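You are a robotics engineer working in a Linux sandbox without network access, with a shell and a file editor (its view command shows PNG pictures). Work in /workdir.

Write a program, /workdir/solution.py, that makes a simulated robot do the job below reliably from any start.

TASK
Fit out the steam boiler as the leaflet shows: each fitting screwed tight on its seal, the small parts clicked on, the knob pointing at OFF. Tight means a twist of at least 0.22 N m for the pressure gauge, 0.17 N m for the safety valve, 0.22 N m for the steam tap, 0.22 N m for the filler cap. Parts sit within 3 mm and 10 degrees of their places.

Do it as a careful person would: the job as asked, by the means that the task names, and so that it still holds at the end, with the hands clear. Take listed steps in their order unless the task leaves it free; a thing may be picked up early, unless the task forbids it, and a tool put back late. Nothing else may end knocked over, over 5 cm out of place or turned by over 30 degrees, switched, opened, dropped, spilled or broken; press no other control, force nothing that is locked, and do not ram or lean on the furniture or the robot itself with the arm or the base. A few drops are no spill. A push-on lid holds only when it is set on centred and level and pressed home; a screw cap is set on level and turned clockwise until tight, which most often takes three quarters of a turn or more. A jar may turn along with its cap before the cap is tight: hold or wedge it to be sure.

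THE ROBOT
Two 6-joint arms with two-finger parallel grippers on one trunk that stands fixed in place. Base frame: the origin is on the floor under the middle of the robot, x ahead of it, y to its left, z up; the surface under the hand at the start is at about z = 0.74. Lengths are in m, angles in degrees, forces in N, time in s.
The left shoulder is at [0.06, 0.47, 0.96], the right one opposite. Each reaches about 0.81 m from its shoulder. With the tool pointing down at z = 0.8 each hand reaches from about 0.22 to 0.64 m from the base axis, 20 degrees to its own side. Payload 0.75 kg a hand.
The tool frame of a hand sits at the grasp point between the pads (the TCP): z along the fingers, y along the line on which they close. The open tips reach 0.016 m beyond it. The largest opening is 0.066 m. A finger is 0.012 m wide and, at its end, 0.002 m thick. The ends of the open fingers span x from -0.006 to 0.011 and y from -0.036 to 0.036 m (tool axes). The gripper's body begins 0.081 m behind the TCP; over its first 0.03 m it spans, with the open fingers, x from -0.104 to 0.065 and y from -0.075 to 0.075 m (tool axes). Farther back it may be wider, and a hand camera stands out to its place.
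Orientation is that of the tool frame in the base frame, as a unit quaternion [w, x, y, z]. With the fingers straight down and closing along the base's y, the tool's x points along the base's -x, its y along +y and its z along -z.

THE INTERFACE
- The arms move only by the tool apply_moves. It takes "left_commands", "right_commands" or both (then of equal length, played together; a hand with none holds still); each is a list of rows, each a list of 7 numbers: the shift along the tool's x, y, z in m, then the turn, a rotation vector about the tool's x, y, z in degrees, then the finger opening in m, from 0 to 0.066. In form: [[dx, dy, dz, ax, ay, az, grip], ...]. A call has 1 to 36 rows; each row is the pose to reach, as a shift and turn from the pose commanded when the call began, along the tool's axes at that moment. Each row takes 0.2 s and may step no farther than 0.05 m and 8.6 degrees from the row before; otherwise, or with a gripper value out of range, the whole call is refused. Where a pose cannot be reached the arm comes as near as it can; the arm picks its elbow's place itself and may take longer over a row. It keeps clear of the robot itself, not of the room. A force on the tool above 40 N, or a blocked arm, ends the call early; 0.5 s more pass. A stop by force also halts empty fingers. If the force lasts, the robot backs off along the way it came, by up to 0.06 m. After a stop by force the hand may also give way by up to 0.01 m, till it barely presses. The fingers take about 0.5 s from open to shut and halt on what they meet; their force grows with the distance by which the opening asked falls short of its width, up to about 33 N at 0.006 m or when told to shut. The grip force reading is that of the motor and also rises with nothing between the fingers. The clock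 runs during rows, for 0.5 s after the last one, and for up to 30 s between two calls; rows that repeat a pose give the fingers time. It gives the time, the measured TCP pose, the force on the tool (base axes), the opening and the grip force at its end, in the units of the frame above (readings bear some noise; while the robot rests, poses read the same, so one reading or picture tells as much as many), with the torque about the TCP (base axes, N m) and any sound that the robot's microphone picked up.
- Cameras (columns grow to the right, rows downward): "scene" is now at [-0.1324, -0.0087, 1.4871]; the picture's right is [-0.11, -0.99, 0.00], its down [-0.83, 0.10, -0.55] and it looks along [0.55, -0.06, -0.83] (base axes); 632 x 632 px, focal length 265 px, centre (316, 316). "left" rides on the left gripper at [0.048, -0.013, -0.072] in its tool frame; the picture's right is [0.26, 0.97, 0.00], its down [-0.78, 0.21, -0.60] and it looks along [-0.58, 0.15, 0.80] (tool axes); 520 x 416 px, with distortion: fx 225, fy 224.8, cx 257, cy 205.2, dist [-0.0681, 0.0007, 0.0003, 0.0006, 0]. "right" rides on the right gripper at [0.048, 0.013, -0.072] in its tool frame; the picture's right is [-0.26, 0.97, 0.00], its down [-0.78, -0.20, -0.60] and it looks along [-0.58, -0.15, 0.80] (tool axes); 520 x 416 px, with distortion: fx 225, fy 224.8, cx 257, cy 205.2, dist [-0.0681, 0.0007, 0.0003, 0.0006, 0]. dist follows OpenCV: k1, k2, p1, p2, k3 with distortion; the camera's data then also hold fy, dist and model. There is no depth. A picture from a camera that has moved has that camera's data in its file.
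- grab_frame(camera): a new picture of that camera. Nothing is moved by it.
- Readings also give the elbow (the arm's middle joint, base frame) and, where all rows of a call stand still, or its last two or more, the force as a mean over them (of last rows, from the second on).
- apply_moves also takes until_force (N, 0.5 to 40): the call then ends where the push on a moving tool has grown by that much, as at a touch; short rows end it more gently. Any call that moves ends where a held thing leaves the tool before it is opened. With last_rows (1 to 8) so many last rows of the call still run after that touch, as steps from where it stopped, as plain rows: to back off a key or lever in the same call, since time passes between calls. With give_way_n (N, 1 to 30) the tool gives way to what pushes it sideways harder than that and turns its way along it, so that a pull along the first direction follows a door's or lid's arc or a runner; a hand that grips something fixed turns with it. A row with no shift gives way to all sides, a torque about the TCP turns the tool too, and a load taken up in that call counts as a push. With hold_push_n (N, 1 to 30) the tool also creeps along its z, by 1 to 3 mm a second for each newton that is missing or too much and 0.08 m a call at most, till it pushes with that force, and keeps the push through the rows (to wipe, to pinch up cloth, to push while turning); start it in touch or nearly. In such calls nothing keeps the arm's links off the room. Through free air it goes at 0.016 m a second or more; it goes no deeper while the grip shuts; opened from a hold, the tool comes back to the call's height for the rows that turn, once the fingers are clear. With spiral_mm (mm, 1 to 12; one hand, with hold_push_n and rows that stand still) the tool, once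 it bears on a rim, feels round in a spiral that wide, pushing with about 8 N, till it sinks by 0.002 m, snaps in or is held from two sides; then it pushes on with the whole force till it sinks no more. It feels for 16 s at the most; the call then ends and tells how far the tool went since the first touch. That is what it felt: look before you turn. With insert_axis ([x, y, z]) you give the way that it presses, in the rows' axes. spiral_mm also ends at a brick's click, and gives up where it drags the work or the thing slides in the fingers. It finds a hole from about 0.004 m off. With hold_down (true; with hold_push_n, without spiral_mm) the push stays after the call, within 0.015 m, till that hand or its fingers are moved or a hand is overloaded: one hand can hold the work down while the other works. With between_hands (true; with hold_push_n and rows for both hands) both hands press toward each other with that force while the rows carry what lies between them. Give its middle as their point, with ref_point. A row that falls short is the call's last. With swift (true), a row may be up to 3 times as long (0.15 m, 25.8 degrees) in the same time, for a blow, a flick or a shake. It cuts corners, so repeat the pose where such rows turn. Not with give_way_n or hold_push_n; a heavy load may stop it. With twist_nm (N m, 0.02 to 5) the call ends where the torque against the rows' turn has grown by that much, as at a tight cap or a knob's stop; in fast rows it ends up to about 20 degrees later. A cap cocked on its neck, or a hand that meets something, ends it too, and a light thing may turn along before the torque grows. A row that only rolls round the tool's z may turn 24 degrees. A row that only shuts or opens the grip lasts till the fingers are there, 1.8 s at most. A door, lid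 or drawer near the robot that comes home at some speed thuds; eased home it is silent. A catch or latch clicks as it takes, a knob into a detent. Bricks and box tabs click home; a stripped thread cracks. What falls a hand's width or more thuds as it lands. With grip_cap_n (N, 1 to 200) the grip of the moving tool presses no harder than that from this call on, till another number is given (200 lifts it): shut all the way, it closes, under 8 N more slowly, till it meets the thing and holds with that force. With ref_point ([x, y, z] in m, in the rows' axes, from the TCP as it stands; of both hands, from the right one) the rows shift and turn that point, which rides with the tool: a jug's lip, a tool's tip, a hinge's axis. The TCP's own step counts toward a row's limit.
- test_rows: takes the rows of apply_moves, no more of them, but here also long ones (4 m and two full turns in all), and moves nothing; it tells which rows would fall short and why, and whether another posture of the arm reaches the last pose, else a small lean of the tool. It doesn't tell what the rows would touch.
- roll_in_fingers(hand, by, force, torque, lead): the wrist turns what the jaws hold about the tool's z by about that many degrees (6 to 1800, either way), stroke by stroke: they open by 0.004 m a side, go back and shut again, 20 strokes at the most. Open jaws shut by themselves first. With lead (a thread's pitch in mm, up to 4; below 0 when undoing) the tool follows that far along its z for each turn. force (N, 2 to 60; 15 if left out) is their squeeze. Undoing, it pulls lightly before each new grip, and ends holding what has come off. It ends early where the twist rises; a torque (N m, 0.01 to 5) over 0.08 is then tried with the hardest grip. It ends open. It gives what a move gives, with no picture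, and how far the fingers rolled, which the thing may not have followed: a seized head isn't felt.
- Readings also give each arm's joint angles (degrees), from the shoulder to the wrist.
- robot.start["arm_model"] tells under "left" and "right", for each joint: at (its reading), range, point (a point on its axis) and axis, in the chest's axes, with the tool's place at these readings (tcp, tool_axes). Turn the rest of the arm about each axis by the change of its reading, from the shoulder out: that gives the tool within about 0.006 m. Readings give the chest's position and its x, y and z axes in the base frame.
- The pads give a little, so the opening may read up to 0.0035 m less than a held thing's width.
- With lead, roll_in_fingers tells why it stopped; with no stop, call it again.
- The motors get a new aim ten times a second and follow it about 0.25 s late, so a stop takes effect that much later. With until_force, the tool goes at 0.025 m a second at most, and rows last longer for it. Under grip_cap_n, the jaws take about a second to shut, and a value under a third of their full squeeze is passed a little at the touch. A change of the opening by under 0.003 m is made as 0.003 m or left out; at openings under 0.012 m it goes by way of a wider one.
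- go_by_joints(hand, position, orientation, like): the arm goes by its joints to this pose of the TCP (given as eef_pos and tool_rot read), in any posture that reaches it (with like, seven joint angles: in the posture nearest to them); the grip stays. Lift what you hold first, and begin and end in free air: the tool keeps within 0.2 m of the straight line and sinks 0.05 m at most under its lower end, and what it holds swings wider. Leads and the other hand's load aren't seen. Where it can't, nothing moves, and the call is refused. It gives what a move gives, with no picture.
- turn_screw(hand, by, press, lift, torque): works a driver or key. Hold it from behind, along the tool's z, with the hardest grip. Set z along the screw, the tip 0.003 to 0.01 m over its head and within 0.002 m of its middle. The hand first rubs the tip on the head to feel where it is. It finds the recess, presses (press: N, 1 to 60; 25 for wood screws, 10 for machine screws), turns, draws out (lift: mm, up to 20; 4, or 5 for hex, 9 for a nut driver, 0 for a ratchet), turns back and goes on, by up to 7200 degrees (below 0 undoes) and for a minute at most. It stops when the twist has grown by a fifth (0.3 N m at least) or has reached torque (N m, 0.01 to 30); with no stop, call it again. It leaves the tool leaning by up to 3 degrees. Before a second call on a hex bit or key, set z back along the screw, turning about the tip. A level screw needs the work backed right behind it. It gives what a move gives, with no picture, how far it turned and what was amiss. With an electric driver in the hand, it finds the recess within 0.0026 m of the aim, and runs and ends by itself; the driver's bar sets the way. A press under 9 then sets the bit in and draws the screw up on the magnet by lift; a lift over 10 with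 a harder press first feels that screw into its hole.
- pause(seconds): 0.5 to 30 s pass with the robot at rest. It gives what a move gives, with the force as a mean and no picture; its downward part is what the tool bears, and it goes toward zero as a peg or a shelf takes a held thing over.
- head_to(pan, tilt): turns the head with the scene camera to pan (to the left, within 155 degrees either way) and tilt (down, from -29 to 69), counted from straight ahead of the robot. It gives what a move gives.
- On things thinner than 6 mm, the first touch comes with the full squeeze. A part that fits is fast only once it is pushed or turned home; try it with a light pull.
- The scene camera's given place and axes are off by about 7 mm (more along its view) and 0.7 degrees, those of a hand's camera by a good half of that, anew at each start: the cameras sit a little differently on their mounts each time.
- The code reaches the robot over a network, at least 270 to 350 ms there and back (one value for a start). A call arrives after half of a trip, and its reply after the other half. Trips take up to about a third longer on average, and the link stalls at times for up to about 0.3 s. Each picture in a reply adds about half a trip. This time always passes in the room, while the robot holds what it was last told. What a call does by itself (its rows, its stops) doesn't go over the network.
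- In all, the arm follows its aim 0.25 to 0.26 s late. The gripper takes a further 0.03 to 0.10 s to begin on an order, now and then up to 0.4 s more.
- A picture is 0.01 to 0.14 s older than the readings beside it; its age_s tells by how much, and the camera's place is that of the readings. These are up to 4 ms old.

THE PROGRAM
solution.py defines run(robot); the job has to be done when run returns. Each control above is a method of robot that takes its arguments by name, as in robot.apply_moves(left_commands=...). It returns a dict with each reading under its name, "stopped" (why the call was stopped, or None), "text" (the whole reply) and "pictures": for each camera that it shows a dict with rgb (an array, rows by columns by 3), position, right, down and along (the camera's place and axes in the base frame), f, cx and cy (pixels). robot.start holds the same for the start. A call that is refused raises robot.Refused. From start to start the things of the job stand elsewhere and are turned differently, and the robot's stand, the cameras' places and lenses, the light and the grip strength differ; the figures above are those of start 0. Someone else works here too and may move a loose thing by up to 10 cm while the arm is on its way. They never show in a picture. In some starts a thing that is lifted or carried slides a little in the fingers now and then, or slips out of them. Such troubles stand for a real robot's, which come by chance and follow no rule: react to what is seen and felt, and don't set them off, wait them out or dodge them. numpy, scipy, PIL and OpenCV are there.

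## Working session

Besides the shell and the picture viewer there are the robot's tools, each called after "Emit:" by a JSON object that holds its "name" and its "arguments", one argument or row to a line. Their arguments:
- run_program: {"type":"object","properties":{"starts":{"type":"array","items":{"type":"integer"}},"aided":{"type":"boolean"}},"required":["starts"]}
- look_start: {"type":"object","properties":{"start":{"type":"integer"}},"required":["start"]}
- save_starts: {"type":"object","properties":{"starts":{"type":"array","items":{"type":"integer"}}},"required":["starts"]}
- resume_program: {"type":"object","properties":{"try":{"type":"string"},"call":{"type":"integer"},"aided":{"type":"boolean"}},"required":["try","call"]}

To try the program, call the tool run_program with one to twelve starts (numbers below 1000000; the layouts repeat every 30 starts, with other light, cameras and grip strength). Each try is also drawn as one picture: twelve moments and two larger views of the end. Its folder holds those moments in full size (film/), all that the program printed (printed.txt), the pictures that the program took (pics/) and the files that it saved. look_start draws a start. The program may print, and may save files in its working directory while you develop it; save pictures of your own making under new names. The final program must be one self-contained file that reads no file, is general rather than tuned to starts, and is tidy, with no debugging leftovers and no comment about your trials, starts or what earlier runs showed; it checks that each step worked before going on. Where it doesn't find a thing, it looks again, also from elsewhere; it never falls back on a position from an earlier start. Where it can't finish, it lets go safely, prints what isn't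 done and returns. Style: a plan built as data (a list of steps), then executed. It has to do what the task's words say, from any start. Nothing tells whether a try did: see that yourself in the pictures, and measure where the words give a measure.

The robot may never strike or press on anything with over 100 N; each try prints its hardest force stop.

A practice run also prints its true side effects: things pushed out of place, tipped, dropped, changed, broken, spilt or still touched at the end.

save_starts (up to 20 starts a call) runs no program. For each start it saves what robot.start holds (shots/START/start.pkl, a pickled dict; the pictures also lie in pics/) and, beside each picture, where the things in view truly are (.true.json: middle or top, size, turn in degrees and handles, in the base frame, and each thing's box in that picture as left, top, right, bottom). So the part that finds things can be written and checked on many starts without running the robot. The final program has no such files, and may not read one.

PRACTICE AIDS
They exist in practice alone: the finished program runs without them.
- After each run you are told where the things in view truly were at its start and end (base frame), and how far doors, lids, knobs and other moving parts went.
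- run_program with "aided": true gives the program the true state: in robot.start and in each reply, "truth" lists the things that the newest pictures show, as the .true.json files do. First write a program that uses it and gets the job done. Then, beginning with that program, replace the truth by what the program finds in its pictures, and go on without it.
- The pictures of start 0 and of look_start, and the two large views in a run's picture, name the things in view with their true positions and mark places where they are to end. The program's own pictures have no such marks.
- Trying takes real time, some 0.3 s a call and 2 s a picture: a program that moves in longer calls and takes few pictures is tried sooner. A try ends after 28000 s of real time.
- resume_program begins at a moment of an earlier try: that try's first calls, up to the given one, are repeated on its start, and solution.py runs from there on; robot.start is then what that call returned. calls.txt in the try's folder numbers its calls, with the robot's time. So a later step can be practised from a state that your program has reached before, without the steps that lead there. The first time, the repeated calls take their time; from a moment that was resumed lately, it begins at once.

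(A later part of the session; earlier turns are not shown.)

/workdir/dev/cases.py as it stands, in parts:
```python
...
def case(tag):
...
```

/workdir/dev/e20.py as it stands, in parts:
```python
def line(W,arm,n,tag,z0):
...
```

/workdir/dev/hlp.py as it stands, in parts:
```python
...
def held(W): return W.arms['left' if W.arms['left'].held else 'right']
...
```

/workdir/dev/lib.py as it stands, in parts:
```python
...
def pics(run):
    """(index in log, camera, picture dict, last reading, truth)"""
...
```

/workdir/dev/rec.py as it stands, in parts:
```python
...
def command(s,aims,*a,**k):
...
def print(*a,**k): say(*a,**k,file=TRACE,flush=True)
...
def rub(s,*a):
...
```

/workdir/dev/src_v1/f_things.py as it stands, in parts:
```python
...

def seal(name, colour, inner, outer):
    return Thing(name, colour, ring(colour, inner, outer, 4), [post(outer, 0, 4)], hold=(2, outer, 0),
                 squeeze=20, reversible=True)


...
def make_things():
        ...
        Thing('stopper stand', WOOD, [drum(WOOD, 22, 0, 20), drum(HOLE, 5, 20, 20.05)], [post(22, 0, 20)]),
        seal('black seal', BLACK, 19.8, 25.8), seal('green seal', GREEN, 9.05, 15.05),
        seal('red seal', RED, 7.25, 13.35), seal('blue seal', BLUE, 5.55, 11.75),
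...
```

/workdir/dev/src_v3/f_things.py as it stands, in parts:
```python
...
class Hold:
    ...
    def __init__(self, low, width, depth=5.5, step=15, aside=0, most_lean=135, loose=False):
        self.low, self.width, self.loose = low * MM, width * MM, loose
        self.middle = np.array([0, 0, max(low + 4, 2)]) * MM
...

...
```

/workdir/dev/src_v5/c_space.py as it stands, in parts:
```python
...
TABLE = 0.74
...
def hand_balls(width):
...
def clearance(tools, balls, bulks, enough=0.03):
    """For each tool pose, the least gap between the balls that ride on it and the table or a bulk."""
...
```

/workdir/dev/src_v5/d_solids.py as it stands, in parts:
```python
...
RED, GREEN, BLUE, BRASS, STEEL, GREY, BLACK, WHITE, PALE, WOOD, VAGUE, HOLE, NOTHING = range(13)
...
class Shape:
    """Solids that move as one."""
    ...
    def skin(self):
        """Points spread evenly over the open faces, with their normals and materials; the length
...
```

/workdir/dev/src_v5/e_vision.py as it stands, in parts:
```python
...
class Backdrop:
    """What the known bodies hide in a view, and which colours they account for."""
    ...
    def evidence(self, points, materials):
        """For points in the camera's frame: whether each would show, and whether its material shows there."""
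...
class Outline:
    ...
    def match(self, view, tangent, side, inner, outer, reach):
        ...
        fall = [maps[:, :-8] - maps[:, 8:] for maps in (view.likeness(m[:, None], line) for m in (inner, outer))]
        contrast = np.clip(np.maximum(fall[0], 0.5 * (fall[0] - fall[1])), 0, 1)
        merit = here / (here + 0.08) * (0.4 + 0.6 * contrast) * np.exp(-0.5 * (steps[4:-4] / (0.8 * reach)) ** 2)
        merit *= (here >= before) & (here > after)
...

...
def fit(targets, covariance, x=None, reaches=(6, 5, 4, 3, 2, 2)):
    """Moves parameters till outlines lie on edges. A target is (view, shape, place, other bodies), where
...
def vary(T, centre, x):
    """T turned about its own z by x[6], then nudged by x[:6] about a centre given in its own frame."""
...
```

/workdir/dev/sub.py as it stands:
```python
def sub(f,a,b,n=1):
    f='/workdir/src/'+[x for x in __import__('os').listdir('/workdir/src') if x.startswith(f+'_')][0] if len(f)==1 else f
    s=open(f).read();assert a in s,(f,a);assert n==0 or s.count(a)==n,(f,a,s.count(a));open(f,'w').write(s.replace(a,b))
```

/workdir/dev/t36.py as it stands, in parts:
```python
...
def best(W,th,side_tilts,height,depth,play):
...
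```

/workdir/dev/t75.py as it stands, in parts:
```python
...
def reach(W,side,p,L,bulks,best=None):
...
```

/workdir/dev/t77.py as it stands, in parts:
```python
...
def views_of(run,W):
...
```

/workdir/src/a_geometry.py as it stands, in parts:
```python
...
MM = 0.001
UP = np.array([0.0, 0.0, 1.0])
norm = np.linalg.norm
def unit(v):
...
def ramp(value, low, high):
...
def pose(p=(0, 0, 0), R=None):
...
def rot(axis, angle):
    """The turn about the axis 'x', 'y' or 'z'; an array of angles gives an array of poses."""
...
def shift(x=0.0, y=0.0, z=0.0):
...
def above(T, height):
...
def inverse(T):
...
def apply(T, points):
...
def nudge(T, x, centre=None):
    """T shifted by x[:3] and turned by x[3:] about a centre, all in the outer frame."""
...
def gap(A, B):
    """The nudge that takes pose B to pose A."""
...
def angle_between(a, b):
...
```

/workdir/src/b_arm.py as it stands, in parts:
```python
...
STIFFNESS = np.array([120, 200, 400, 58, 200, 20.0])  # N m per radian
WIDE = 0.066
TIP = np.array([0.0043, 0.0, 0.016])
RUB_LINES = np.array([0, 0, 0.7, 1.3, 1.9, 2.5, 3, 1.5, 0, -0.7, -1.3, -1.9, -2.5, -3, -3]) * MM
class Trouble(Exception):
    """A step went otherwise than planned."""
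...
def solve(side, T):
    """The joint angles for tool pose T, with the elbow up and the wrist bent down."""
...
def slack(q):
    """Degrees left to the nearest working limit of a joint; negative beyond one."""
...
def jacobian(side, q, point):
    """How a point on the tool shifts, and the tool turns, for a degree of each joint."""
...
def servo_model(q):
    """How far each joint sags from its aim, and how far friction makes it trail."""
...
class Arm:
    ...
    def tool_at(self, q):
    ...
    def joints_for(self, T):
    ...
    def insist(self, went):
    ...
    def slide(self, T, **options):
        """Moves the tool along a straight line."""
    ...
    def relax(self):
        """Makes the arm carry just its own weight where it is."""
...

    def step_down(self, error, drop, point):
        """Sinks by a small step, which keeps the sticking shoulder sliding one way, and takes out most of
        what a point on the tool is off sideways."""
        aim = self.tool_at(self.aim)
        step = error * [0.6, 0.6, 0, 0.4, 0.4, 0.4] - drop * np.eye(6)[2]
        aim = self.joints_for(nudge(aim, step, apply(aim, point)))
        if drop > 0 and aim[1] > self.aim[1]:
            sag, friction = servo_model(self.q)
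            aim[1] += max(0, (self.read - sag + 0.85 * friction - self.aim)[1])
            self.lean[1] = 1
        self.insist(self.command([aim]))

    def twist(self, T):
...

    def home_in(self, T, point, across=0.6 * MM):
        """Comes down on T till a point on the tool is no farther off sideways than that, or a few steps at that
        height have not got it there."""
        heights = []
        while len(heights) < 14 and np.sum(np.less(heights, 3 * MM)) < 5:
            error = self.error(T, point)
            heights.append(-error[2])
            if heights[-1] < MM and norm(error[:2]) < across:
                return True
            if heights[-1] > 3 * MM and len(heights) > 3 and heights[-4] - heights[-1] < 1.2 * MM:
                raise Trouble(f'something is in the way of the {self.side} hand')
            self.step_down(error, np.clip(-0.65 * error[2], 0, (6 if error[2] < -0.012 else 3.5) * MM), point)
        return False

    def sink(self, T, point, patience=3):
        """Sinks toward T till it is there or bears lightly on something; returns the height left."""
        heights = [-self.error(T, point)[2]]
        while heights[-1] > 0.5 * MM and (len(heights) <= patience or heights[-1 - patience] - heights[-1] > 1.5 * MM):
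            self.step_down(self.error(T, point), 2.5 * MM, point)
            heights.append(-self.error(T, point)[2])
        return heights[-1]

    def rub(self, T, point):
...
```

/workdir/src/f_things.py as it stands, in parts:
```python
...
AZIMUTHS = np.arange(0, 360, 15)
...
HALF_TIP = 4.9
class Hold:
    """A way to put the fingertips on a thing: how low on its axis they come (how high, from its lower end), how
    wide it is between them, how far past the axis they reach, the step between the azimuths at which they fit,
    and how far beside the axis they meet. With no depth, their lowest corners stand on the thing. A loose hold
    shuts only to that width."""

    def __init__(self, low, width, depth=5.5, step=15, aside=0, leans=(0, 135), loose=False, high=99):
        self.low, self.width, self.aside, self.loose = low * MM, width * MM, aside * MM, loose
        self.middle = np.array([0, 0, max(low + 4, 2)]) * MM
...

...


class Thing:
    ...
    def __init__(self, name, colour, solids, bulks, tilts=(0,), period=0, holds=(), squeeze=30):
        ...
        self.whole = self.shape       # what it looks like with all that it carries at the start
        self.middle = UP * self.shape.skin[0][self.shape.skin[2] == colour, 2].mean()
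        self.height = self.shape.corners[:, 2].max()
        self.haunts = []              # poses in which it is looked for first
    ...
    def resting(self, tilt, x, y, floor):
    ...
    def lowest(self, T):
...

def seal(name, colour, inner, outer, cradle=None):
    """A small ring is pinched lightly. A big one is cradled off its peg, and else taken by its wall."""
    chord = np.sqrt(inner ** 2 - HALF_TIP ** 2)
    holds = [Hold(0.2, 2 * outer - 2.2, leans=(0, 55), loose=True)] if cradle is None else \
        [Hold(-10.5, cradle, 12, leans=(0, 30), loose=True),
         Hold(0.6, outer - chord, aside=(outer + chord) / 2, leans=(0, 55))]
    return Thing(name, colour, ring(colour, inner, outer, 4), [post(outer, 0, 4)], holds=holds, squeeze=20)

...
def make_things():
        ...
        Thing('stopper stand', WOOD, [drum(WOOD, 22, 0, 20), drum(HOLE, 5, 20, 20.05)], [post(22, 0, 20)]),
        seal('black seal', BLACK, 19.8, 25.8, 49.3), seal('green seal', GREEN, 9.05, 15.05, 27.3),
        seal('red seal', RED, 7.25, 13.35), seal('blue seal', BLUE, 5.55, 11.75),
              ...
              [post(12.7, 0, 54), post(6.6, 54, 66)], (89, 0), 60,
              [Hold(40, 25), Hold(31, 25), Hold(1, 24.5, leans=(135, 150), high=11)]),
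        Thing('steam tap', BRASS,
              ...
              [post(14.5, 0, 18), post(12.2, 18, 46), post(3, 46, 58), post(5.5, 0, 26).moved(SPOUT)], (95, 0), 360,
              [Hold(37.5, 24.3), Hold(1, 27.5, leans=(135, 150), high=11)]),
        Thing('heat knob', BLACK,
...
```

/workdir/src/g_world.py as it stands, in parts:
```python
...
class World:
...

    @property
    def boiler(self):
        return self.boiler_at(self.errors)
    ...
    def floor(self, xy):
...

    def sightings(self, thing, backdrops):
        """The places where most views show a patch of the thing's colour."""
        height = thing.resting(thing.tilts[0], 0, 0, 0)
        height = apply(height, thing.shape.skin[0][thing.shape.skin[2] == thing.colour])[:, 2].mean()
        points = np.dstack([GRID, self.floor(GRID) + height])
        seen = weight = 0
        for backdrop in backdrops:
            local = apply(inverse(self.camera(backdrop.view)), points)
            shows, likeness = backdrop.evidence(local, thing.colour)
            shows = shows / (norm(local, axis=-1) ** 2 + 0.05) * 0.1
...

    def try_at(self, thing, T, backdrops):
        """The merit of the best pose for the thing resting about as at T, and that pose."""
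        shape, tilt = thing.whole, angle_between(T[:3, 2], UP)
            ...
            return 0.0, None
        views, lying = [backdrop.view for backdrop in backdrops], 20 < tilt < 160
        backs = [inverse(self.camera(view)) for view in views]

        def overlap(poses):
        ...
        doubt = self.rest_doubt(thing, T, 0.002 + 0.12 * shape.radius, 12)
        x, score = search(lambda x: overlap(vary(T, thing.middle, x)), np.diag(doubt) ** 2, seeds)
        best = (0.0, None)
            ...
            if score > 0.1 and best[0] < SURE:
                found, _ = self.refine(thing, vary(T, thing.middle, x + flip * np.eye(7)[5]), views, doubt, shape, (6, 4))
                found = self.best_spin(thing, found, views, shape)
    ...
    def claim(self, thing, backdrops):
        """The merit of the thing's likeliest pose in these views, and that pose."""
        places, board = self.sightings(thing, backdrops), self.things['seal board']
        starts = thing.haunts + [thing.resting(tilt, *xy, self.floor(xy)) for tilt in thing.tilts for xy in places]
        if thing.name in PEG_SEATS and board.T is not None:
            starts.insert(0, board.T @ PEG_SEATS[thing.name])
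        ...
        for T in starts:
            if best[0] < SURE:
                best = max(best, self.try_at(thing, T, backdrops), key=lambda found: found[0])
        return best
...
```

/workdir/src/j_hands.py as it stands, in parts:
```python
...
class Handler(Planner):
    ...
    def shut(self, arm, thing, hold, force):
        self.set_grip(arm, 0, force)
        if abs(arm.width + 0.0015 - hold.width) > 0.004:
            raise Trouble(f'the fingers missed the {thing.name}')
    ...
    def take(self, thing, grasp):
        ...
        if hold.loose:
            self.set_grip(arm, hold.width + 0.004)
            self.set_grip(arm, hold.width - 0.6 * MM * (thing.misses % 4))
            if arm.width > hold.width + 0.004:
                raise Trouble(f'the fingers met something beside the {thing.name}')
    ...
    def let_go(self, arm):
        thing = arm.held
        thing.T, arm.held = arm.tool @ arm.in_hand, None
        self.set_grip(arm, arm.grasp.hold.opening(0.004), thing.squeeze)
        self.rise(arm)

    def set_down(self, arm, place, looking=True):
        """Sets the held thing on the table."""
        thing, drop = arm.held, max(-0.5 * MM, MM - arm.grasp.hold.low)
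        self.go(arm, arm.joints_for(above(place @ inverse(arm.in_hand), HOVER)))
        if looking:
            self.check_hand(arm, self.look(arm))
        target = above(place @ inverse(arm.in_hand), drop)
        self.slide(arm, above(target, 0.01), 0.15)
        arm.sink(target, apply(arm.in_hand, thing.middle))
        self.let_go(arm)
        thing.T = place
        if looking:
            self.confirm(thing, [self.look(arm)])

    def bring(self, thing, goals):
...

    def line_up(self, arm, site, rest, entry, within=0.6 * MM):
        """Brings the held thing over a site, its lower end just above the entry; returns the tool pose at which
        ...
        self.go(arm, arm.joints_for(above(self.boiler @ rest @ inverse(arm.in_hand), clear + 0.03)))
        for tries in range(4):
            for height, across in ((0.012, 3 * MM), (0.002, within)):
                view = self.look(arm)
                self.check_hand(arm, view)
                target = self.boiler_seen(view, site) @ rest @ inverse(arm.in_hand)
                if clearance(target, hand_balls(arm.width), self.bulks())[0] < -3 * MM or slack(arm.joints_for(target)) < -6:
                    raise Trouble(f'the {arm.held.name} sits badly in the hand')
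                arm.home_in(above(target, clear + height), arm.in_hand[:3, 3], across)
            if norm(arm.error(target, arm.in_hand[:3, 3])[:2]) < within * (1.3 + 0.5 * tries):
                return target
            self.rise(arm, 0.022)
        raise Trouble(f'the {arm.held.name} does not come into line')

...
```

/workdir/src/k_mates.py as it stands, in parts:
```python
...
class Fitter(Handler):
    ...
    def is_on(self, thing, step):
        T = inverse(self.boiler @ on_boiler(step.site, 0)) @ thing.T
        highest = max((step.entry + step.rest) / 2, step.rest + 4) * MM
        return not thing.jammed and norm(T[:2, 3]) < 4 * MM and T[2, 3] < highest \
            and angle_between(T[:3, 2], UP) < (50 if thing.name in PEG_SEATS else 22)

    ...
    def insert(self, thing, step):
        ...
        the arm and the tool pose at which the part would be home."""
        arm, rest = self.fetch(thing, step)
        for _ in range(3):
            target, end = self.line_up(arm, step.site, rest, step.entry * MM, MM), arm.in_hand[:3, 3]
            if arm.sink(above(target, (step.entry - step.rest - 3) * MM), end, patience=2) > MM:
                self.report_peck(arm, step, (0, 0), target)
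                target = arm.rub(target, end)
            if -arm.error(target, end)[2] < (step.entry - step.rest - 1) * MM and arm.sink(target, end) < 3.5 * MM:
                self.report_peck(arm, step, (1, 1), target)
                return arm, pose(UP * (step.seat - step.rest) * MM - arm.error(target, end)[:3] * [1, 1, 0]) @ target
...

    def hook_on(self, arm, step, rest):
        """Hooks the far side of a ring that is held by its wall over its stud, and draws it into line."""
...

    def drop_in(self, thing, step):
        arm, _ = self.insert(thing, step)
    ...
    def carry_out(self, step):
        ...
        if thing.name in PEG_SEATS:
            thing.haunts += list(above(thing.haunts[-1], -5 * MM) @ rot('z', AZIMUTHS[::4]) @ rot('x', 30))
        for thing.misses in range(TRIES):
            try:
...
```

View /tmp/m.png

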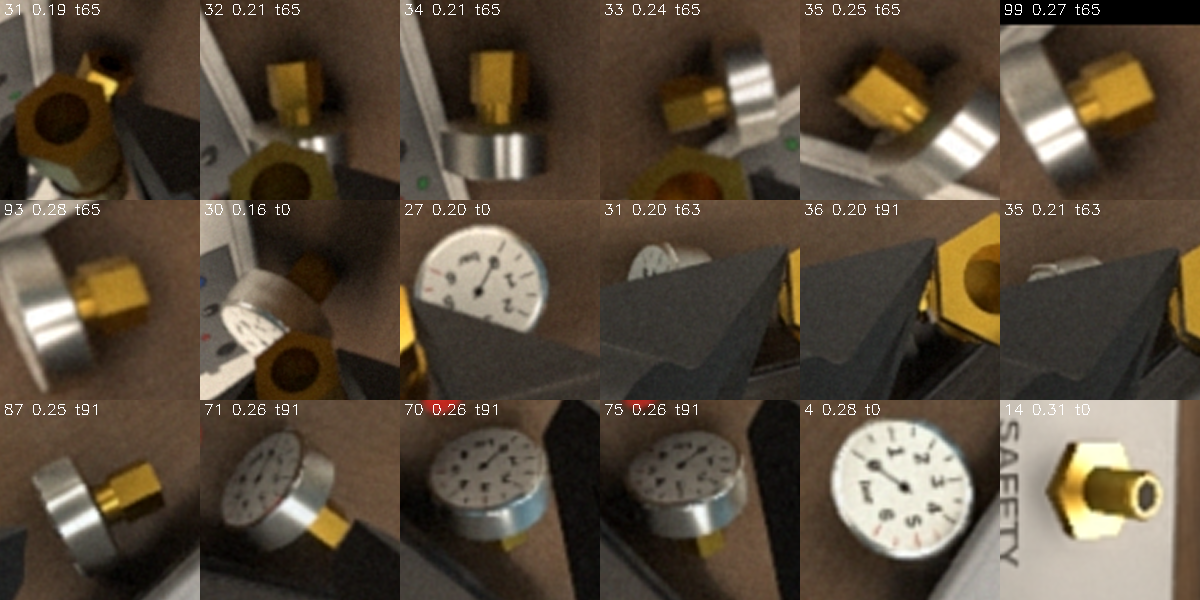

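```bash
cd /workdir; cp -r src dev/src_v6; cd dev; cat > ed1.py <<'E'
from sub import sub
# fine moves
sub('b','''    def step_down(self, error, drop, point):
        """Sinks by a small step, which keeps the sticking shoulder sliding one way, and takes out most of
        what a point on the tool is off sideways."""
        aim = self.tool_at(self.aim)
        step = error * [0.6, 0.6, 0, 0.4, 0.4, 0.4] - drop * np.eye(6)[2]
        aim = self.joints_for(nudge(aim, step, apply(aim, point)))
        if drop > 0 and aim[1] > self.aim[1]:
            sag, friction = servo_model(self.q)
            aim[1] += max(0, (self.read - sag + 0.85 * friction - self.aim)[1])
            self.lean[1] = 1
        self.insist(self.command([aim]))
''','''    def step_to(self, aim):
        """Takes a small step; a shoulder that is to sink is first led to where it stops sticking."""
        if aim[1] > self.aim[1]:
            sag, friction = servo_model(self.q)
            aim[1] += max(0, (self.read - sag + 0.85 * friction - self.aim)[1])
            self.lean[1] = 1
        self.insist(self.command([aim], wait=1))

    def step_down(self, error, drop, point):
        """Sinks by a step, and takes out most of what a point on the tool is off sideways and in its attitude."""
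        aim = self.tool_at(self.aim)
        step = error * [0.6, 0.6, 0, 0.4, 0.4, 0.4] - drop * np.eye(6)[2]
        self.step_to(self.joints_for(nudge(aim, step, apply(aim, point))))

    def inch(self, error, drop, point):
        """A finer step: down by the shoulder alone, and sideways by the wrist, which has the least play."""
        rates, step = jacobian(self.side, self.q, point)[:3], np.zeros(6)
        across = error[:2] * 0.9 / max(1, norm(error[:2]) / (2 * MM))
        step[1] = max(0, np.linalg.solve(rates[:, [1, 3, 4]], np.r_[across, -drop])[0]) * (drop > 0)
        step[3:5] = np.linalg.solve(rates[:2, 3:5], across - rates[:2, 1] * step[1])
        self.step_to(self.aim + np.clip(step, -3, 3))
''')
sub('b','''    def home_in(self, T, point, across=0.6 * MM):
        """Comes down on T till a point on the tool is no farther off sideways than that, or a few steps at that
        height have not got it there."""
        heights = []
        while len(heights) < 14 and np.sum(np.less(heights, 3 * MM)) < 5:
            error = self.error(T, point)
            heights.append(-error[2])
            if heights[-1] < MM and norm(error[:2]) < across:
                return True
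            if heights[-1] > 3 * MM and len(heights) > 3 and heights[-4] - heights[-1] < 1.2 * MM:
                raise Trouble(f'something is in the way of the {self.side} hand')
            self.step_down(error, np.clip(-0.65 * error[2], 0, (6 if error[2] < -0.012 else 3.5) * MM), point)
        return False

    def sink(self, T, point, patience=3):
        """Sinks toward T till it is there or bears lightly on something; returns the height left."""
        heights = [-self.error(T, point)[2]]
        while heights[-1] > 0.5 * MM and (len(heights) <= patience or heights[-1 - patience] - heights[-1] > 1.5 * MM):
            self.step_down(self.error(T, point), 2.5 * MM, point)
            heights.append(-self.error(T, point)[2])
        return heights[-1]
''','''    def home_in(self, T, point, across):
        """Comes down on T till a point on the tool is no farther off sideways than that, or a few steps at that
        height have not got it there."""
        heights = []
        while len(heights) < 15 and np.sum(np.less(heights, 3 * MM)) < 6 and norm(self.force) < STRAIN:
            error = self.error(T, point)
            heights.append(-error[2])
            if heights[-1] < MM and norm(error[:2]) < across:
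                return
            if heights[-1] > 3 * MM and len(heights) > 4 and heights[-5] - heights[-1] < 1.2 * MM:
                break
            drop = np.clip(0.65 * heights[-1], 0, (6 if heights[-1] > 0.012 else 3.5) * MM) * (heights[-1] > 0.6 * MM)
            (self.step_down if heights[-1] > 4 * MM else self.inch)(error, drop, point)
        if self.error(T, point)[2] < -4 * MM:
            raise Trouble(f'something is in the way of the {self.side} hand')

    def sink(self, T, point, patience=3):
        """Sinks toward T till it is there or bears lightly on something; returns the height left."""
        heights = [-self.error(T, point)[2]]
        while heights[-1] > 0.5 * MM and norm(self.force) < STRAIN \\
                and (len(heights) <= patience or heights[-1 - patience] - heights[-1] > 1.5 * MM):
            self.inch(self.error(T, point), 2.5 * MM, point)
            heights.append(-self.error(T, point)[2])
        return heights[-1]
''')
sub('b','WIDE = 0.066\n','STRAIN = 30  # N, a reading that the joints\' friction does not account for\nWIDE = 0.066\n')
# rings
sub('f','''def seal(name, colour, inner, outer, cradle=None):
    """A small ring is pinched lightly. A big one is cradled off its peg, and else taken by its wall."""
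    chord = np.sqrt(inner ** 2 - HALF_TIP ** 2)
    holds = [Hold(0.2, 2 * outer - 2.2, leans=(0, 55), loose=True)] if cradle is None else \\
        [Hold(-10.5, cradle, 12, leans=(0, 30), loose=True),
         Hold(0.6, outer - chord, aside=(outer + chord) / 2, leans=(0, 55))]
''','''def seal(name, colour, inner, outer):
    """A ring is pinched so lightly that it stays round; on its peg the fingertips can reach past it."""
    holds = [Hold(-4, 2 * outer - 3.2, 6, leans=(0, 45), loose=True), Hold(0.2, 2 * outer - 2.2, leans=(0, 55), loose=True)]
''')
sub('f',"25.8, 49.3), seal('green seal', GREEN, 9.05, 15.05, 27.3)","25.8), seal('green seal', GREEN, 9.05, 15.05)")
sub('f','''wide it is between them, how far past the axis they reach, the step between the azimuths at which they fit,
    and how far beside the axis they meet. With no depth, their lowest corners stand on the thing. A loose hold
    shuts only to that width."""''','''wide it is between them, how far past the axis they reach, and the step between the azimuths at which they fit.
    With no depth, their lowest corners stand on the thing. A loose hold shuts only to that width."""''')
sub('f','step=15, aside=0, leans','step=15, leans')
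sub('f','self.low, self.width, self.aside, self.loose = low * MM, width * MM, aside * MM, loose','self.low, self.width, self.loose = low * MM, width * MM, loose')
sub('f',"rot('z', AZIMUTHS) @ shift(y=aside * MM) \\\n            @ (rot","rot('z', AZIMUTHS) \\\n            @ (rot")
sub('f','Hold(1, 24.5, leans','Hold(1, 27, leans');sub('f','Hold(1, 27.5, leans','Hold(1, 30, leans')
sub('j','''            self.set_grip(arm, hold.width + 0.004)
            self.set_grip(arm, hold.width - 0.6 * MM * (thing.misses % 4))
''','''            width = hold.width - 0.5 * MM * (thing.misses % 4)
            self.set_grip(arm, width + (0.004 if hold.low > 0 else -0.0033))  # on a peg, this brings it into line
            self.set_grip(arm, width)
''')
sub('j','''        if abs(arm.width + 0.0015 - hold.width) > 0.004:''','''        if abs(arm.width + 0.0015 - hold.width) > 0.0045:''')
# setting down
sub('j','''        thing, drop = arm.held, max(-0.5 * MM, MM - arm.grasp.hold.low)
        self.go(arm, arm.joints_for(above(place @ inverse(arm.in_hand), HOVER)))
        if looking:
            self.check_hand(arm, self.look(arm))
        target = above(place @ inverse(arm.in_hand), drop)
        self.slide(arm, above(target, 0.01), 0.15)
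        arm.sink(target, apply(arm.in_hand, thing.middle))
        self.let_go(arm)
        thing.T = place
        if looking:
            self.confirm(thing, [self.look(arm)])
''','''        thing = arm.held
        self.go(arm, arm.joints_for(above(self.landing(arm, place), HOVER)))
        if looking:
            self.check_hand(arm, self.look(arm))
        target = self.landing(arm, place)
        try:
            self.slide(arm, above(target, 0.01), 0.15)
            arm.sink(target, apply(arm.in_hand, thing.middle))
        except Trouble:
            if arm.held.lowest(arm.tool @ arm.in_hand) > TABLE + 0.025:
                raise
            arm.relax()
        self.let_go(arm)
        thing.T = pose((thing.centre - apply(place, thing.middle)) * [1, 1, 0]) @ place
        if looking:
            self.confirm(thing, [self.look(arm)])
''')
sub('j','''    def set_down(self, arm, place, looking=True):''','''    def landing(self, arm, place):
        """The tool pose that sets the held thing at a place, as nearly so as leaves the hand room and reach."""
        thing, planned, bulks = arm.held, place @ arm.grasp.tool, self.bulks()
        slip, pivot = gap(place @ inverse(arm.in_hand), planned), apply(planned, arm.grasp.point)
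        for share in (1, 0.6, 0.3, 0):
            T = nudge(planned, slip * share * [0, 0, 0, 1, 1, 1], pivot)
            T = pose(apply(place, thing.middle) - apply(T @ arm.in_hand, thing.middle)) @ T
            tips = apply(T, hand_balls(arm.width)[:6, :3] * np.array([[[1, 1, 1]], [[1, -1, 1]]]))[..., 2].min()
            T = above(T, TABLE - min(thing.lowest(T @ arm.in_hand) + 0.5 * MM, tips))
            if clearance(T, hand_balls(arm.width + 0.008), bulks)[0] > MM and slack(arm.joints_for(T)) > -3:
                break
        return T

    def set_down(self, arm, place, looking=True):''')
sub('j','''    def line_up(self, arm, site, rest, entry, within=0.6 * MM):''','''    def sight(self, arm, site, rest):
        """Looks at the held thing and the boiler; returns the tool pose that puts the thing at a pose on a site."""
        view = self.look(arm)
        self.check_hand(arm, view)
        target = self.boiler_seen(view, site) @ rest @ inverse(arm.in_hand)
        if clearance(target, hand_balls(arm.width), self.bulks())[0] < -3 * MM or slack(arm.joints_for(target)) < -6:
            raise Trouble(f'the {arm.held.name} sits badly in the hand')
        return target

    def line_up(self, arm, site, rest, entry):''')
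sub('j','''        for tries in range(4):
            for height, across in ((0.012, 3 * MM), (0.002, within)):
                view = self.look(arm)
                self.check_hand(arm, view)
                target = self.boiler_seen(view, site) @ rest @ inverse(arm.in_hand)
                if clearance(target, hand_balls(arm.width), self.bulks())[0] < -3 * MM or slack(arm.joints_for(target)) < -6:
                    raise Trouble(f'the {arm.held.name} sits badly in the hand')
                arm.home_in(above(target, clear + height), arm.in_hand[:3, 3], across)
            if norm(arm.error(target, arm.in_hand[:3, 3])[:2]) < within * (1.3 + 0.5 * tries):
                return target
            self.rise(arm, 0.022)
''','''        for tries in range(4):
            for height, across in ((14, 3), (4, 1.5), (3, 0.3)):
                target = self.sight(arm, site, rest)
                arm.home_in(above(target, clear + height * MM), arm.in_hand[:3, 3], across * MM)
            if norm(arm.error(target, arm.in_hand[:3, 3])[:2]) < (0.7 + 0.3 * tries) * MM:
                return target
            self.rise(arm, 0.022)
''')
sub('j','''            if best[0] < SURE:
                T, outlines = self.refit(thing, seen''','''            if best[0] < SURE or thing.name in PEG_SEATS:
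                T, outlines = self.refit(thing, seen''')
sub('k','''            target, end = self.line_up(arm, step.site, rest, step.entry * MM, MM), arm.in_hand[:3, 3]
            if arm.sink(above(target, (step.entry - step.rest - 3) * MM), end, patience=2) > MM:
                self.report_peck(arm, step, (0, 0), target)
                target = arm.rub(target, end)
            if -arm.error(target, end)[2] < (step.entry - step.rest - 1) * MM and arm.sink(target, end) < 3.5 * MM:
''','''            target, end = self.line_up(arm, step.site, rest, step.entry * MM), arm.in_hand[:3, 3]
            left = arm.sink(target, end, patience=2)
            if left > depth / 2:
                self.report_peck(arm, step, (0, 0), target)
                target = arm.rub(target, end)
                left = arm.sink(target, end, patience=2)
            if left < depth / 2:
''')
sub('k','''        arm, rest = self.fetch(thing, step)
        for _ in range(3):
''','''        (arm, rest), depth = self.fetch(thing, step), (step.entry - step.rest) * MM
        for _ in range(3):
''')
s=open('../src/k_mates.py').read();a=s.index('    def hook_on');b=s.index('    def drop_in')
s=s[:a]+'''    def slip_over(self, thing, step):
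        """Slips a ring over the tip of its stud, and lets go only when it is seen to be in line."""
        arm, rest = self.fetch(thing, step)
        target = self.line_up(arm, step.site, rest, step.entry * MM)
        for _ in range(4):
            arm.sink(above(target, -MM), arm.in_hand[:3, 3], patience=2)
            target = self.sight(arm, step.site, rest)
            error = arm.error(target, arm.in_hand[:3, 3])
            self.report_peck(arm, step, (0, 0), target)
            if norm(error[:2]) < 1.1 * MM and norm(error[3:5]) < 15:
                return self.let_go(arm) or arm
            arm.home_in(above(target, -error[2]), arm.in_hand[:3, 3], 0.3 * MM)
        raise Trouble(f'the {thing.name} does not come into line')

    def lay_seal(self, thing, step):
        """Lays a seal on its stud and presses it down, on its high and its low side if it is tilted."""
        if not self.is_on(thing, step):
            self.report_seat(thing, step, self.inspect(self.slip_over(thing, step), thing, step.site))
        for _ in range(4):
            if not self.is_on(thing, step):
                raise Trouble(f'the {thing.name} is not on its stud')
            hinge = np.cross(UP, thing.T[:3, 2])
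            arm, left = self.press(thing, step, 2 * thing.shape.corners[:, 0].max() / MM - 8.2,
                                   unit(hinge) * ramp(norm(hinge), 0.03, 0.15), hardest=24, enough=18)
            T = self.inspect(arm, thing, step.site)
            self.report_seat(thing, step, T)
            if left < 2 * MM:
                return self.check_seated(thing, step, T, 3.5 * MM)
        thing.jammed = True
        raise Trouble(f'the {thing.name} does not go down')

'''+s[b:]
open('../src/k_mates.py','w').write(s)
sub('k','''            thing.haunts += list(above(thing.haunts[-1], -5 * MM) @ rot('z', AZIMUTHS[::4]) @ rot('x', 30))
''','''            inner = norm(thing.shape.corners[:, :2], axis=1).min()
            for tilt in rot('y', np.array([20, 55])):  # hanging from the tip
                hang = shift(inner * (1 - tilt[0, 0]) - 0.75 * MM, 0, -0.85 * inner * tilt[0, 2]) @ tilt
                thing.haunts += list(self.boiler @ on_boiler(step.site, step.entry) @ rot('z', AZIMUTHS[::3]) @ hang)
''')
sub('k','''        highest = max((step.entry + step.rest) / 2, step.rest + 4) * MM
        return not thing.jammed and norm(T[:2, 3]) < 4 * MM and T[2, 3] < highest \\
            and angle_between(T[:3, 2], UP) < (50 if thing.name in PEG_SEATS else 22)''','''        highest = max((step.entry + step.rest) / 2, step.rest + 4) * MM
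        return not thing.jammed and norm(T[:2, 3]) < 3 * MM and T[2, 3] < highest \\
            and angle_between(T[:3, 2], UP) < (30 if thing.name in PEG_SEATS else 22)''')
E
python3 ed1.py; cat mf.py | head -30; cat lay.py | head -20
```

```text
"""mf.py RUN:CALL[:kind] ... -> the last fit at or before each call, drawn"""
import subprocess,sys,os
src=open('/workdir/dev/fits.py').read().split("if __name__")[0];exec(src)
ims=[];cache={}
for a in sys.argv[1:]:
    run,c=a.split(':')[:2];run=run if '_' in run else os.environ.get('R','069')+'_start'+run
    if run not in cache: cache={run:load_run(run,os.environ.get('CK','survey'))}
    W,L,P,calls=cache[run];base=int(os.environ.get('BASE',0))
    i,f=[(i,f) for i,(n,f,o) in enumerate(L) if n=='note:fit' and f['name'] and calls[i]+base<=int(c)][-1]
    p=[p for p in P if p[0]<i][-1];th=W.things[f['name']];t=p[4].get(TN(f['name']),{})
    print(len(ims),a,'c%d'%(calls[i]+base),f['kind'],f['name'],'%.2f/%.2f'%(f['agree'],f['merit']),(apply(f['T'],th.shape.centre)*1e3).round(),'t%.0f'%angle_between(f['T'][:3,2],UP),'|',t.get('centre'),t.get('tilt'))
    W.adopt(f['errors'],W.doubt);v=view_at(W,p);o=Outline(v,th.shape,inverse(W.camera(v))@f['T'],W.hand_bodies(v),2)
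    uv=v.project(apply(inverse(W.camera(v))@f['T'],th.shape.corners));lo,hi=uv.min(0),uv.max(0);m=(lo+hi)/2;k=125/(max((hi-lo).max(),30)*.9)
    im=cv2.warpAffine(v.rgb[:,:,::-1].copy(),np.array([[k,0,125-k*m[0]],[0,k,125-k*m[1]]]),(250,250),flags=cv2.INTER_CUBIC)
    if o.count:
        for q,g in zip(v.project(o.points),o.weight*(np.abs(o.offset)<.8)): cv2.circle(im,tuple(((q-m)*k+125).round().astype(int)),1,(255,255,0) if g>.25 else (255,0,255),-1)
    im=np.ascontiguousarray(im[::-1,::-1]);cv2.putText(im,'%d %s %.2f'%(len(ims),f['kind'],f['merit']),(3,14),0,.5,(255,255,255),1);ims.append(im)
sheet(ims,min(4,len(ims)),'/tmp/m.png')
from lib import *
import os
TN=lambda n:n.replace('blue stopper','blue outlet stopper').replace(' lens',' lamp lens')
class R: pass
def truth_of(s):
    d={}
    for f in glob.glob(f'/workdir/shots/{s}/pics/*.true.json'):
        for a in json.load(open(f))['things']: d[a['name']]=a
    for run in glob.glob(f'/workdir/runs/012_start{s}/log.pkl'):
        for n,k,o in getlog(run.split('/')[-2]): d={**things_of(o.get('truth')),**d}
    return d
def layout(s,cls=None):
    r=R();r.start=pickle.load(open(f'/workdir/shots/{s}/start.pkl','rb'));W=(cls or Handler)(r);f=f'/workdir/dev/cache_fix{s}.pkl'
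    if not os.path.exists(f):
        W.find_fixtures(r.start['pictures']['scene']);pickle.dump((W.boiler_guess,W.leaflet),open(f,'wb'))
    W.boiler_guess,W.leaflet=pickle.load(open(f,'rb'));d=truth_of(s)
    for n,th in W.things.items():
        a=d.get(TN(n))
        if a is None: continue
        tilt=a['tilt'] if a['tilt']>20 else 0
```

```bash
cd /workdir/dev; cat > ed2.py <<'E'
from sub import sub
sub('f','''        self.middle = UP * self.shape.skin[0][self.shape.skin[2] == colour, 2].mean()
''','''        self.middle = self.patch(colour)
''')
sub('f','''    @property
    def centre(self):''','''    def patch(self, colour):
        """The point on its axis round which it has this colour."""
        return UP * self.shape.skin[0][self.shape.skin[2] == colour, 2].mean()

    def clue(self, tilt):
        """The colour by which it is spotted at this tilt: a dial's face shows well only while it is up."""
        return BRASS if self.colour == PALE and tilt else self.colour

    @property
    def centre(self):''')
sub('g','''    def sightings(self, thing, backdrops):
        """The places where most views show a patch of the thing's colour."""
        height = thing.resting(thing.tilts[0], 0, 0, 0)
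        height = apply(height, thing.shape.skin[0][thing.shape.skin[2] == thing.colour])[:, 2].mean()
        points = np.dstack([GRID, self.floor(GRID) + height])
''','''    def sightings(self, thing, tilt, backdrops):
        """The places where most views show a patch of the colour that the thing has at this tilt."""
        colour = thing.clue(tilt)
        points = np.dstack([GRID, self.floor(GRID) + apply(thing.resting(tilt, 0, 0, 0), thing.patch(colour))[2]])
''')
sub('g','backdrop.evidence(local, thing.colour)','backdrop.evidence(local, colour)')
sub('g','''        places, board = self.sightings(thing, backdrops), self.things['seal board']
        starts = thing.haunts + [thing.resting(tilt, *xy, self.floor(xy)) for tilt in thing.tilts for xy in places]
''','''        starts, places, board = list(thing.haunts), {}, self.things['seal board']
        for tilt in thing.tilts:
            colour = thing.clue(tilt)
            if colour not in places:
                places[colour] = self.sightings(thing, tilt, backdrops)
            beside = apply(thing.resting(tilt, 0, 0, 0), thing.patch(colour))[:2]
            starts += [thing.resting(tilt, *xy - beside, self.floor(xy)) for xy in places[colour]]
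''')
sub('g','''        views, lying = [backdrop.view for backdrop in backdrops], 20 < tilt < 160
''','''        views, lying = [backdrop.view for backdrop in backdrops], 20 < tilt < 160
        pivot = thing.patch(thing.clue(lying))
''')
sub('g','overlap(vary(T, thing.middle, x))','overlap(vary(T, pivot, x))')
sub('g','vary(T, thing.middle, x + flip','vary(T, pivot, x + flip')
E
python3 ed2.py; cat > t85.py <<'E'
from cases import *
from t77 import views_of
for run,sel in (('071_start78',[31,32,33,34]),('071_start78',[33,35]),('071_start78',[93,99]),('071_start64',[36,70,71]),('071_start64',[87]),('071_start64',[70,75])):
    W=case(run);V,L=views_of(run,W);_,P=pics(run);P=[p for p in P if p[1]!='scene']
    g=W.things['pressure gauge'];g.T=None;t=time.time()
    m,T=W.claim(g,[Backdrop(V[j],W.bodies(V[j])) for j in sel])
    print(run,sel,'%.2f'%m,T is not None and ((apply(T,g.shape.centre)*1e3).round(),angle_between(T[:3,2],UP).round()),P[sel[-1]][4]['pressure gauge']['centre'],'%.1fs'%(time.time()-t))
E
python3 t85.py; cat > t86.py <<'E'
from cases import *
from t77 import views_of
for run in sorted(os.path.basename(x) for x in glob.glob('/workdir/runs/071_*'))[int(sys.argv[1])::2]:
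    W=case(run);V,L=views_of(run,W);_,P=pics(run);P=[p for p in P if p[1]!='scene']
    for i,(n,f,o) in enumerate(L):
        if n=='note:fit' and f['kind']=='inspect' and 'seal' in f['name']:
            j=max(k for k,p in enumerate(P) if p[0]<i);th=W.things[f['name']];step=[s for s in FITTING if s.part==th.name][0];t=P[j][4].get(th.name)
            if not t: continue
            W.adopt(f['errors'],W.doubt)
            if t['centre'][2]<.849 and t['tilt']<3 and abs(f['T'][2,3]-.8446)<.002: continue
            W.report=lambda k,th,T,v,o,m:setattr(W,'m',m);W.look=lambda a:V[j];step=step._replace(action=lambda *a:None);th.T=f['T'];W.carry_out(step);th.fitted=False
            t0=time.time()
            try: T=W.inspect(W.arms[f['side']],th,step.site)
            except Trouble as e: print(run,th.name,e,t['centre'][2],t['tilt']);continue
            print(run[-2:],th.name[:5],'old t%.0f %.2f'%(angle_between(f['T'][:3,2],UP),f['merit']),'new',(T[:3,3]*1e3).round(1),'t%.0f %.2f'%(angle_between(T[:3,2],UP),W.m),'| true z %.0f t%d'%(t['centre'][2]*1e3-842,t['tilt']),'%.1fs'%(time.time()-t0),flush=True)
E
python3 t86.py 0 > /tmp/a0 & python3 t86.py 1 > /tmp/a1; wait; cat /tmp/a0 /tmp/a1
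```

```text
071_start78 [31, 32, 33, 34] 0.33 (array([ 695., -154.,  759.]), np.float64(60.0)) [0.693, -0.162, 0.76] 2.0s
071_start78 [33, 35] 0.37 (array([ 695., -154.,  760.]), np.float64(64.0)) [0.693, -0.162, 0.76] 1.9s
071_start78 [93, 99] 0.25 (array([ 690., -170.,  763.]), np.float64(180.0)) [0.693, -0.162, 0.76] 1.0s
071_start64 [36, 70, 71] 0.22 (array([634.,  95., 763.]), np.float64(0.0)) [0.63, 0.07, 0.765] 1.0s
071_start64 [87] 0.43 (array([627.,  69., 766.]), np.float64(92.0)) [0.63, 0.07, 0.765] 1.1s
071_start64 [70, 75] 0.25 (array([634.,  93., 763.]), np.float64(0.0)) [0.63, 0.07, 0.765] 0.8s
37 black old t1 0.61 new [ 0.2 -0.5 29.5] t1 0.61 | true z 30 t1 1.4s
37 green old t23 0.86 new [-0.1  0.4 17.4] t3 1.00 | true z 19 t4 1.2s
37 blue  old t26 0.73 new [ 1.7 -1.6 17. ] t55 0.97 | true z 18 t55 1.0s
071_start37 blue seal the blue seal is not seen on its site 0.856 90
61 black old t18 0.66 new [ 0.4  0.3 24. ] t17 0.67 | true z 25 t17 1.3s
61 red s old t1 1.03 new [ 0.6 -0.8 19.4] t1 1.06 | true z 20 t6 1.1s
61 blue  old t0 0.98 new [-1.   0.5 20.5] t20 1.02 | true z 20 t2 1.0s
65 black old t1 0.61 new [-0.1  0.3 29.7] t1 0.62 | true z 30 t0 1.4s
65 green old t33 0.75 new [-0.2 -0.6  6.2] t2 0.93 | true z 5 t0 1.2s
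65 red s old t0 1.05 new [ 0.   0.3 19.6] t1 1.06 | true z 21 t1 1.2s
65 blue  old t0 1.06 new [ 0.3  0.3 18.7] t1 1.06 | true z 21 t1 1.2s
70 black old t1 0.70 new [ 0.7 -0.6 29.3] t1 0.71 | true z 30 t1 1.4s
70 green old t32 0.77 new [-0.   0.6  4.9] t0 0.95 | true z 5 t0 1.2s
70 red s old t1 1.04 new [ 0.3  0.2 19.2] t2 1.04 | true z 20 t1 1.3s
74 green old t6 0.86 new [-0.  -0.8  5.2] t1 0.97 | true z 5 t0 1.2s
74 red s old t23 0.89 new [ 0.2 -0.3 20.2] t2 1.04 | true z 20 t2 1.2s
74 blue  old t26 0.82 new [ 0.  -0.5 19.8] t1 1.08 | true z 20 t3 1.1s
78 green old t32 0.31 new [-2.9 -0.9 15.7] t51 0.42 | true z 17 t52 1.2s
60 black old t19 0.71 new [ 0.1 -0.1 22.5] t18 0.71 | true z 23 t19 1.5s
60 black old t37 0.63 new [ 0.2  2.6 24.1] t36 0.62 | true z 25 t37 1.4s
60 black old t36 0.64 new [ 0.4  2.3 23.3] t35 0.65 | true z 24 t36 1.5s
60 black old t32 0.61 new [-0.2  1.6 24.2] t31 0.61 | true z 25 t31 1.3s
60 black old t36 0.64 new [ 0.2  2.4 23.8] t35 0.64 | true z 24 t36 1.4s
071_start60 black seal the black seal is not seen on its site 0.866 36
60 black old t36 0.65 new [-0.1  2.2 23.9] t35 0.66 | true z 24 t36 1.4s
64 black old t1 0.69 new [ 0.2  0.5 29.1] t1 0.70 | true z 30 t1 1.3s
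69 black old t19 0.63 new [-0.1 -0.3 23.8] t18 0.63 | true z 24 t19 1.4s
69 green old t10 1.01 new [-0.6  0.1 19.4] t11 1.02 | true z 20 t11 1.2s
69 red s old t1 1.04 new [ 0.  -1.1 19.3] t1 1.04 | true z 21 t1 1.2s
69 blue  old t27 0.93 new [ 0.4 -0.8 18.2] t1 1.00 | true z 19 t17 1.1s
71 green old t1 0.75 new [-3.  -0.  16.1] t57 0.94 | true z 17 t58 1.3s
71 green old t29 0.44 new [-2.7 -1.8 14.8] t54 0.65 | true z 17 t61 1.1s
71 green old t0 0.24 new [-2.3 -0.6 17. ] t57 0.32 | true z 17 t70 1.2s
76 black old t0 0.53 new [-0.1 -0.9 29.6] t0 0.52 | true z 30 t0 1.3s
76 red s old t0 1.00 new [ 0.8 -0.2 20.3] t1 1.03 | true z 20 t1 1.2s
76 blue  old t1 0.98 new [ 0.3  0.  19.9] t18 0.97 | true z 21 t4 1.1s
79 black old t5 0.58 new [ 0.2 -0.2 26.8] t5 0.58 | true z 28 t6 1.4s
79 green old t3 0.94 new [ 0.2 -0.1 20. ] t17 1.00 | true z 20 t10 1.2s
79 red s old t6 0.94 new [-0.4  0.1 19.2] t18 0.99 | true z 20 t12 1.1s
79 red s old t1 0.87 new [-0.3  0.4  3.2] t1 0.87 | true z 5 t0 1.2s
79 blue  old t1 0.96 new [ 0.6 -1.2 20. ] t20 0.97 | true z 21 t7 1.2s
```

```bash
cd /workdir/dev; cat > ed3.py <<'E'
from sub import sub
sub('f','''    def clue(self, tilt):
        """The colour by which it is spotted at this tilt: a dial's face shows well only while it is up."""
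        return BRASS if self.colour == PALE and tilt else self.colour

''','')
sub('f','''        self.middle = self.patch(colour)
''','''        self.middle = self.patch(colour)
        self.clues = [colour] + [BRASS] * (colour == PALE)  # a dial may face away, and then its foot shows
''')
sub('g','''    def sightings(self, thing, tilt, backdrops):
        """The places where most views show a patch of the colour that the thing has at this tilt."""
        colour = thing.clue(tilt)
        points = np.dstack([GRID, self.floor(GRID) + apply(thing.resting(tilt, 0, 0, 0), thing.patch(colour))[2]])
''','''    def sightings(self, thing, colour, backdrops):
        """The places where most views show a patch of one of the thing's colours."""
        height = apply(thing.resting(thing.tilts[0], 0, 0, 0), thing.patch(colour))[2]
        points = np.dstack([GRID, self.floor(GRID) + height])
''')
sub('g','''        starts, places, board = list(thing.haunts), {}, self.things['seal board']
        for tilt in thing.tilts:
            colour = thing.clue(tilt)
            if colour not in places:
                places[colour] = self.sightings(thing, tilt, backdrops)
            beside = apply(thing.resting(tilt, 0, 0, 0), thing.patch(colour))[:2]
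            starts += [thing.resting(tilt, *xy - beside, self.floor(xy)) for xy in places[colour]]
        if thing.name in PEG_SEATS and board.T is not None:
            starts.insert(0, board.T @ PEG_SEATS[thing.name])
        best = (0.0, None)
        for T in starts:
            if best[0] < SURE:
                best = max(best, self.try_at(thing, T, backdrops), key=lambda found: found[0])
''','''        board, best = self.things['seal board'], (0.0, None)
        pegs = [board.T @ PEG_SEATS[thing.name]] if thing.name in PEG_SEATS and board.T is not None else []
        starts = [(T, thing.middle) for T in pegs + thing.haunts]
        for colour in thing.clues:
            places, patch = self.sightings(thing, colour, backdrops), thing.patch(colour)
            for tilt in thing.tilts:
                beside = apply(thing.resting(tilt, 0, 0, 0), patch)[:2]
                starts += [(thing.resting(tilt, *xy - beside, self.floor(xy)), patch) for xy in places]
        for T, pivot in starts:
            if best[0] < SURE:
                best = max(best, self.try_at(thing, T, backdrops, pivot), key=lambda found: found[0])
''')
sub('g','''        pivot = thing.patch(thing.clue(lying))
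''','''        pivot = thing.middle if pivot is None else pivot
''')
sub('g','''    def try_at(self, thing, T, backdrops):
        """The merit of the best pose for the thing resting about as at T, and that pose."""''','''    def try_at(self, thing, T, backdrops, pivot=None):
        """The merit of the best pose for the thing resting about as at T, turned anyhow round a pivot, and that pose."""''')
sub('e','''        contrast = np.clip(np.maximum(fall[0], 0.5 * (fall[0] - fall[1])), 0, 1)
''','''        contrast = np.clip(np.maximum(fall[0], 0.5 * (fall[0] - fall[1])) + VG * (inner == VAGUE)[:, None], 0, 1)
''')
sub('e','TONES =','VG = 0.0\nTONES =')
sub('k','''        for _ in range(4):
            if not self.is_on(thing, step):
                raise Trouble(f'the {thing.name} is not on its stud')
            hinge = np.cross(UP, thing.T[:3, 2])
            arm, left = self.press(thing, step, 2 * thing.shape.corners[:, 0].max() / MM - 8.2,
                                   unit(hinge) * ramp(norm(hinge), 0.03, 0.15), hardest=24, enough=18)
''','''        for again in range(4):
            if not self.is_on(thing, step):
                raise Trouble(f'the {thing.name} is not on its stud')
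            hinge, radius = np.cross(UP, thing.T[:3, 2]), thing.shape.corners[:, 0].max() / MM
            tilted = again > 0 or norm(hinge) * radius > 5
            arm, left = self.press(thing, step, 2 * radius - 8.2, unit(hinge) * tilted, hardest=24, enough=18)
''')
E
python3 ed3.py; cat > t85.py <<'E'
from cases import *
from t77 import views_of
import lib
var=int(sys.argv[1])
for vg,mat in [[(0,VAGUE),(.5,VAGUE)],[(0,STEEL),(.9,VAGUE)]][var]:
  lib.VG=vg;out=[];fal=[]
  for run,sels in (('071_start78',[[31,32,33,34],[33,35],[93,99]]),('071_start64',[[36,70,71],[87],[70,75]]),('071_start60',[0]),('071_start69',[0]),('071_start70',[0]),('071_start79',[0])):
    W=case(run);V,L=views_of(run,W);_,P=pics(run);P=[p for p in P if p[1]!='scene']
    g=W.things['pressure gauge'];T0=g.T
    if mat==STEEL:
        for s in g.shape.solids:
            if s.material==VAGUE: s.material=STEEL
        g.shape=g.whole=Shape(*g.shape.solids)
    for sel in sels:
        if sel==0: sel=list(range(18))
        g.T=None;t=time.time();tru=[P[j][4]['pressure gauge'] for j in sel if 'pressure gauge' in P[j][4]][-1]
        m,T=W.claim(g,[Backdrop(V[j],W.bodies(V[j])) for j in sel])
        out.append('%.2f d%.0f t%.0f/%d'%(m,norm(apply(T,g.shape.centre)-tru['centre'])*1e3,angle_between(T[:3,2],UP),tru['tilt']))
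        if len(sel)>9:
            g.T=T0;b=[Backdrop(V[j],W.bodies(V[j])) for j in sel];g2=make_things()['pressure gauge'];g2.shape=g2.whole=g.shape;fal.append('%.2f'%W.claim(g2,b)[0])
  print(vg,mat,'; '.join(out),'false',fal,flush=True)
E
python3 t85.py 0 > /tmp/a0 & python3 t85.py 1 > /tmp/a1; wait; cat /tmp/a0 /tmp/a1
```

```text
0 10 0.36 d8 t63/65; 0.38 d8 t64/65; 0.35 d9 t63/65; 0.25 d20 t98/91; 0.43 d3 t92/91; 0.26 d26 t95/91; 0.64 d4 t0/0; 0.76 d1 t2/0; 0.63 d7 t0/0; 0.66 d5 t0/0 false ['0.25', '0.18', '0.08', '0.12']
0.5 10 0.41 d8 t63/65; 0.47 d8 t64/65; 0.42 d9 t63/65; 0.27 d20 t99/91; 0.51 d3 t91/91; 0.28 d24 t0/91; 0.75 d4 t0/0; 0.82 d1 t1/0; 0.67 d7 t0/0; 0.73 d5 t0/0 false ['0.28', '0.21', '0.09', '0.20']
0 4 0.21 d8 t59/65; 0.30 d407 t64/65; 0.39 d9 t63/65; 0.16 d3 t180/91; 0.55 d3 t92/91; 0.23 d5 t180/91; 0.75 d4 t0/0; 0.65 d0 t2/0; 0.49 d6 t0/0; 0.62 d6 t0/0 false ['0.28', '0.20', '0.05', '0.16']
0.9 10 0.45 d8 t64/65; 0.51 d8 t65/65; 0.47 d10 t64/65; 0.29 d20 t99/91; 0.59 d3 t91/91; 0.31 d24 t0/91; 0.76 d4 t0/0; 0.87 d1 t1/0; 0.70 d6 t0/0; 0.76 d5 t0/0 false ['0.30', '0.22', '0.10', '0.36']
```

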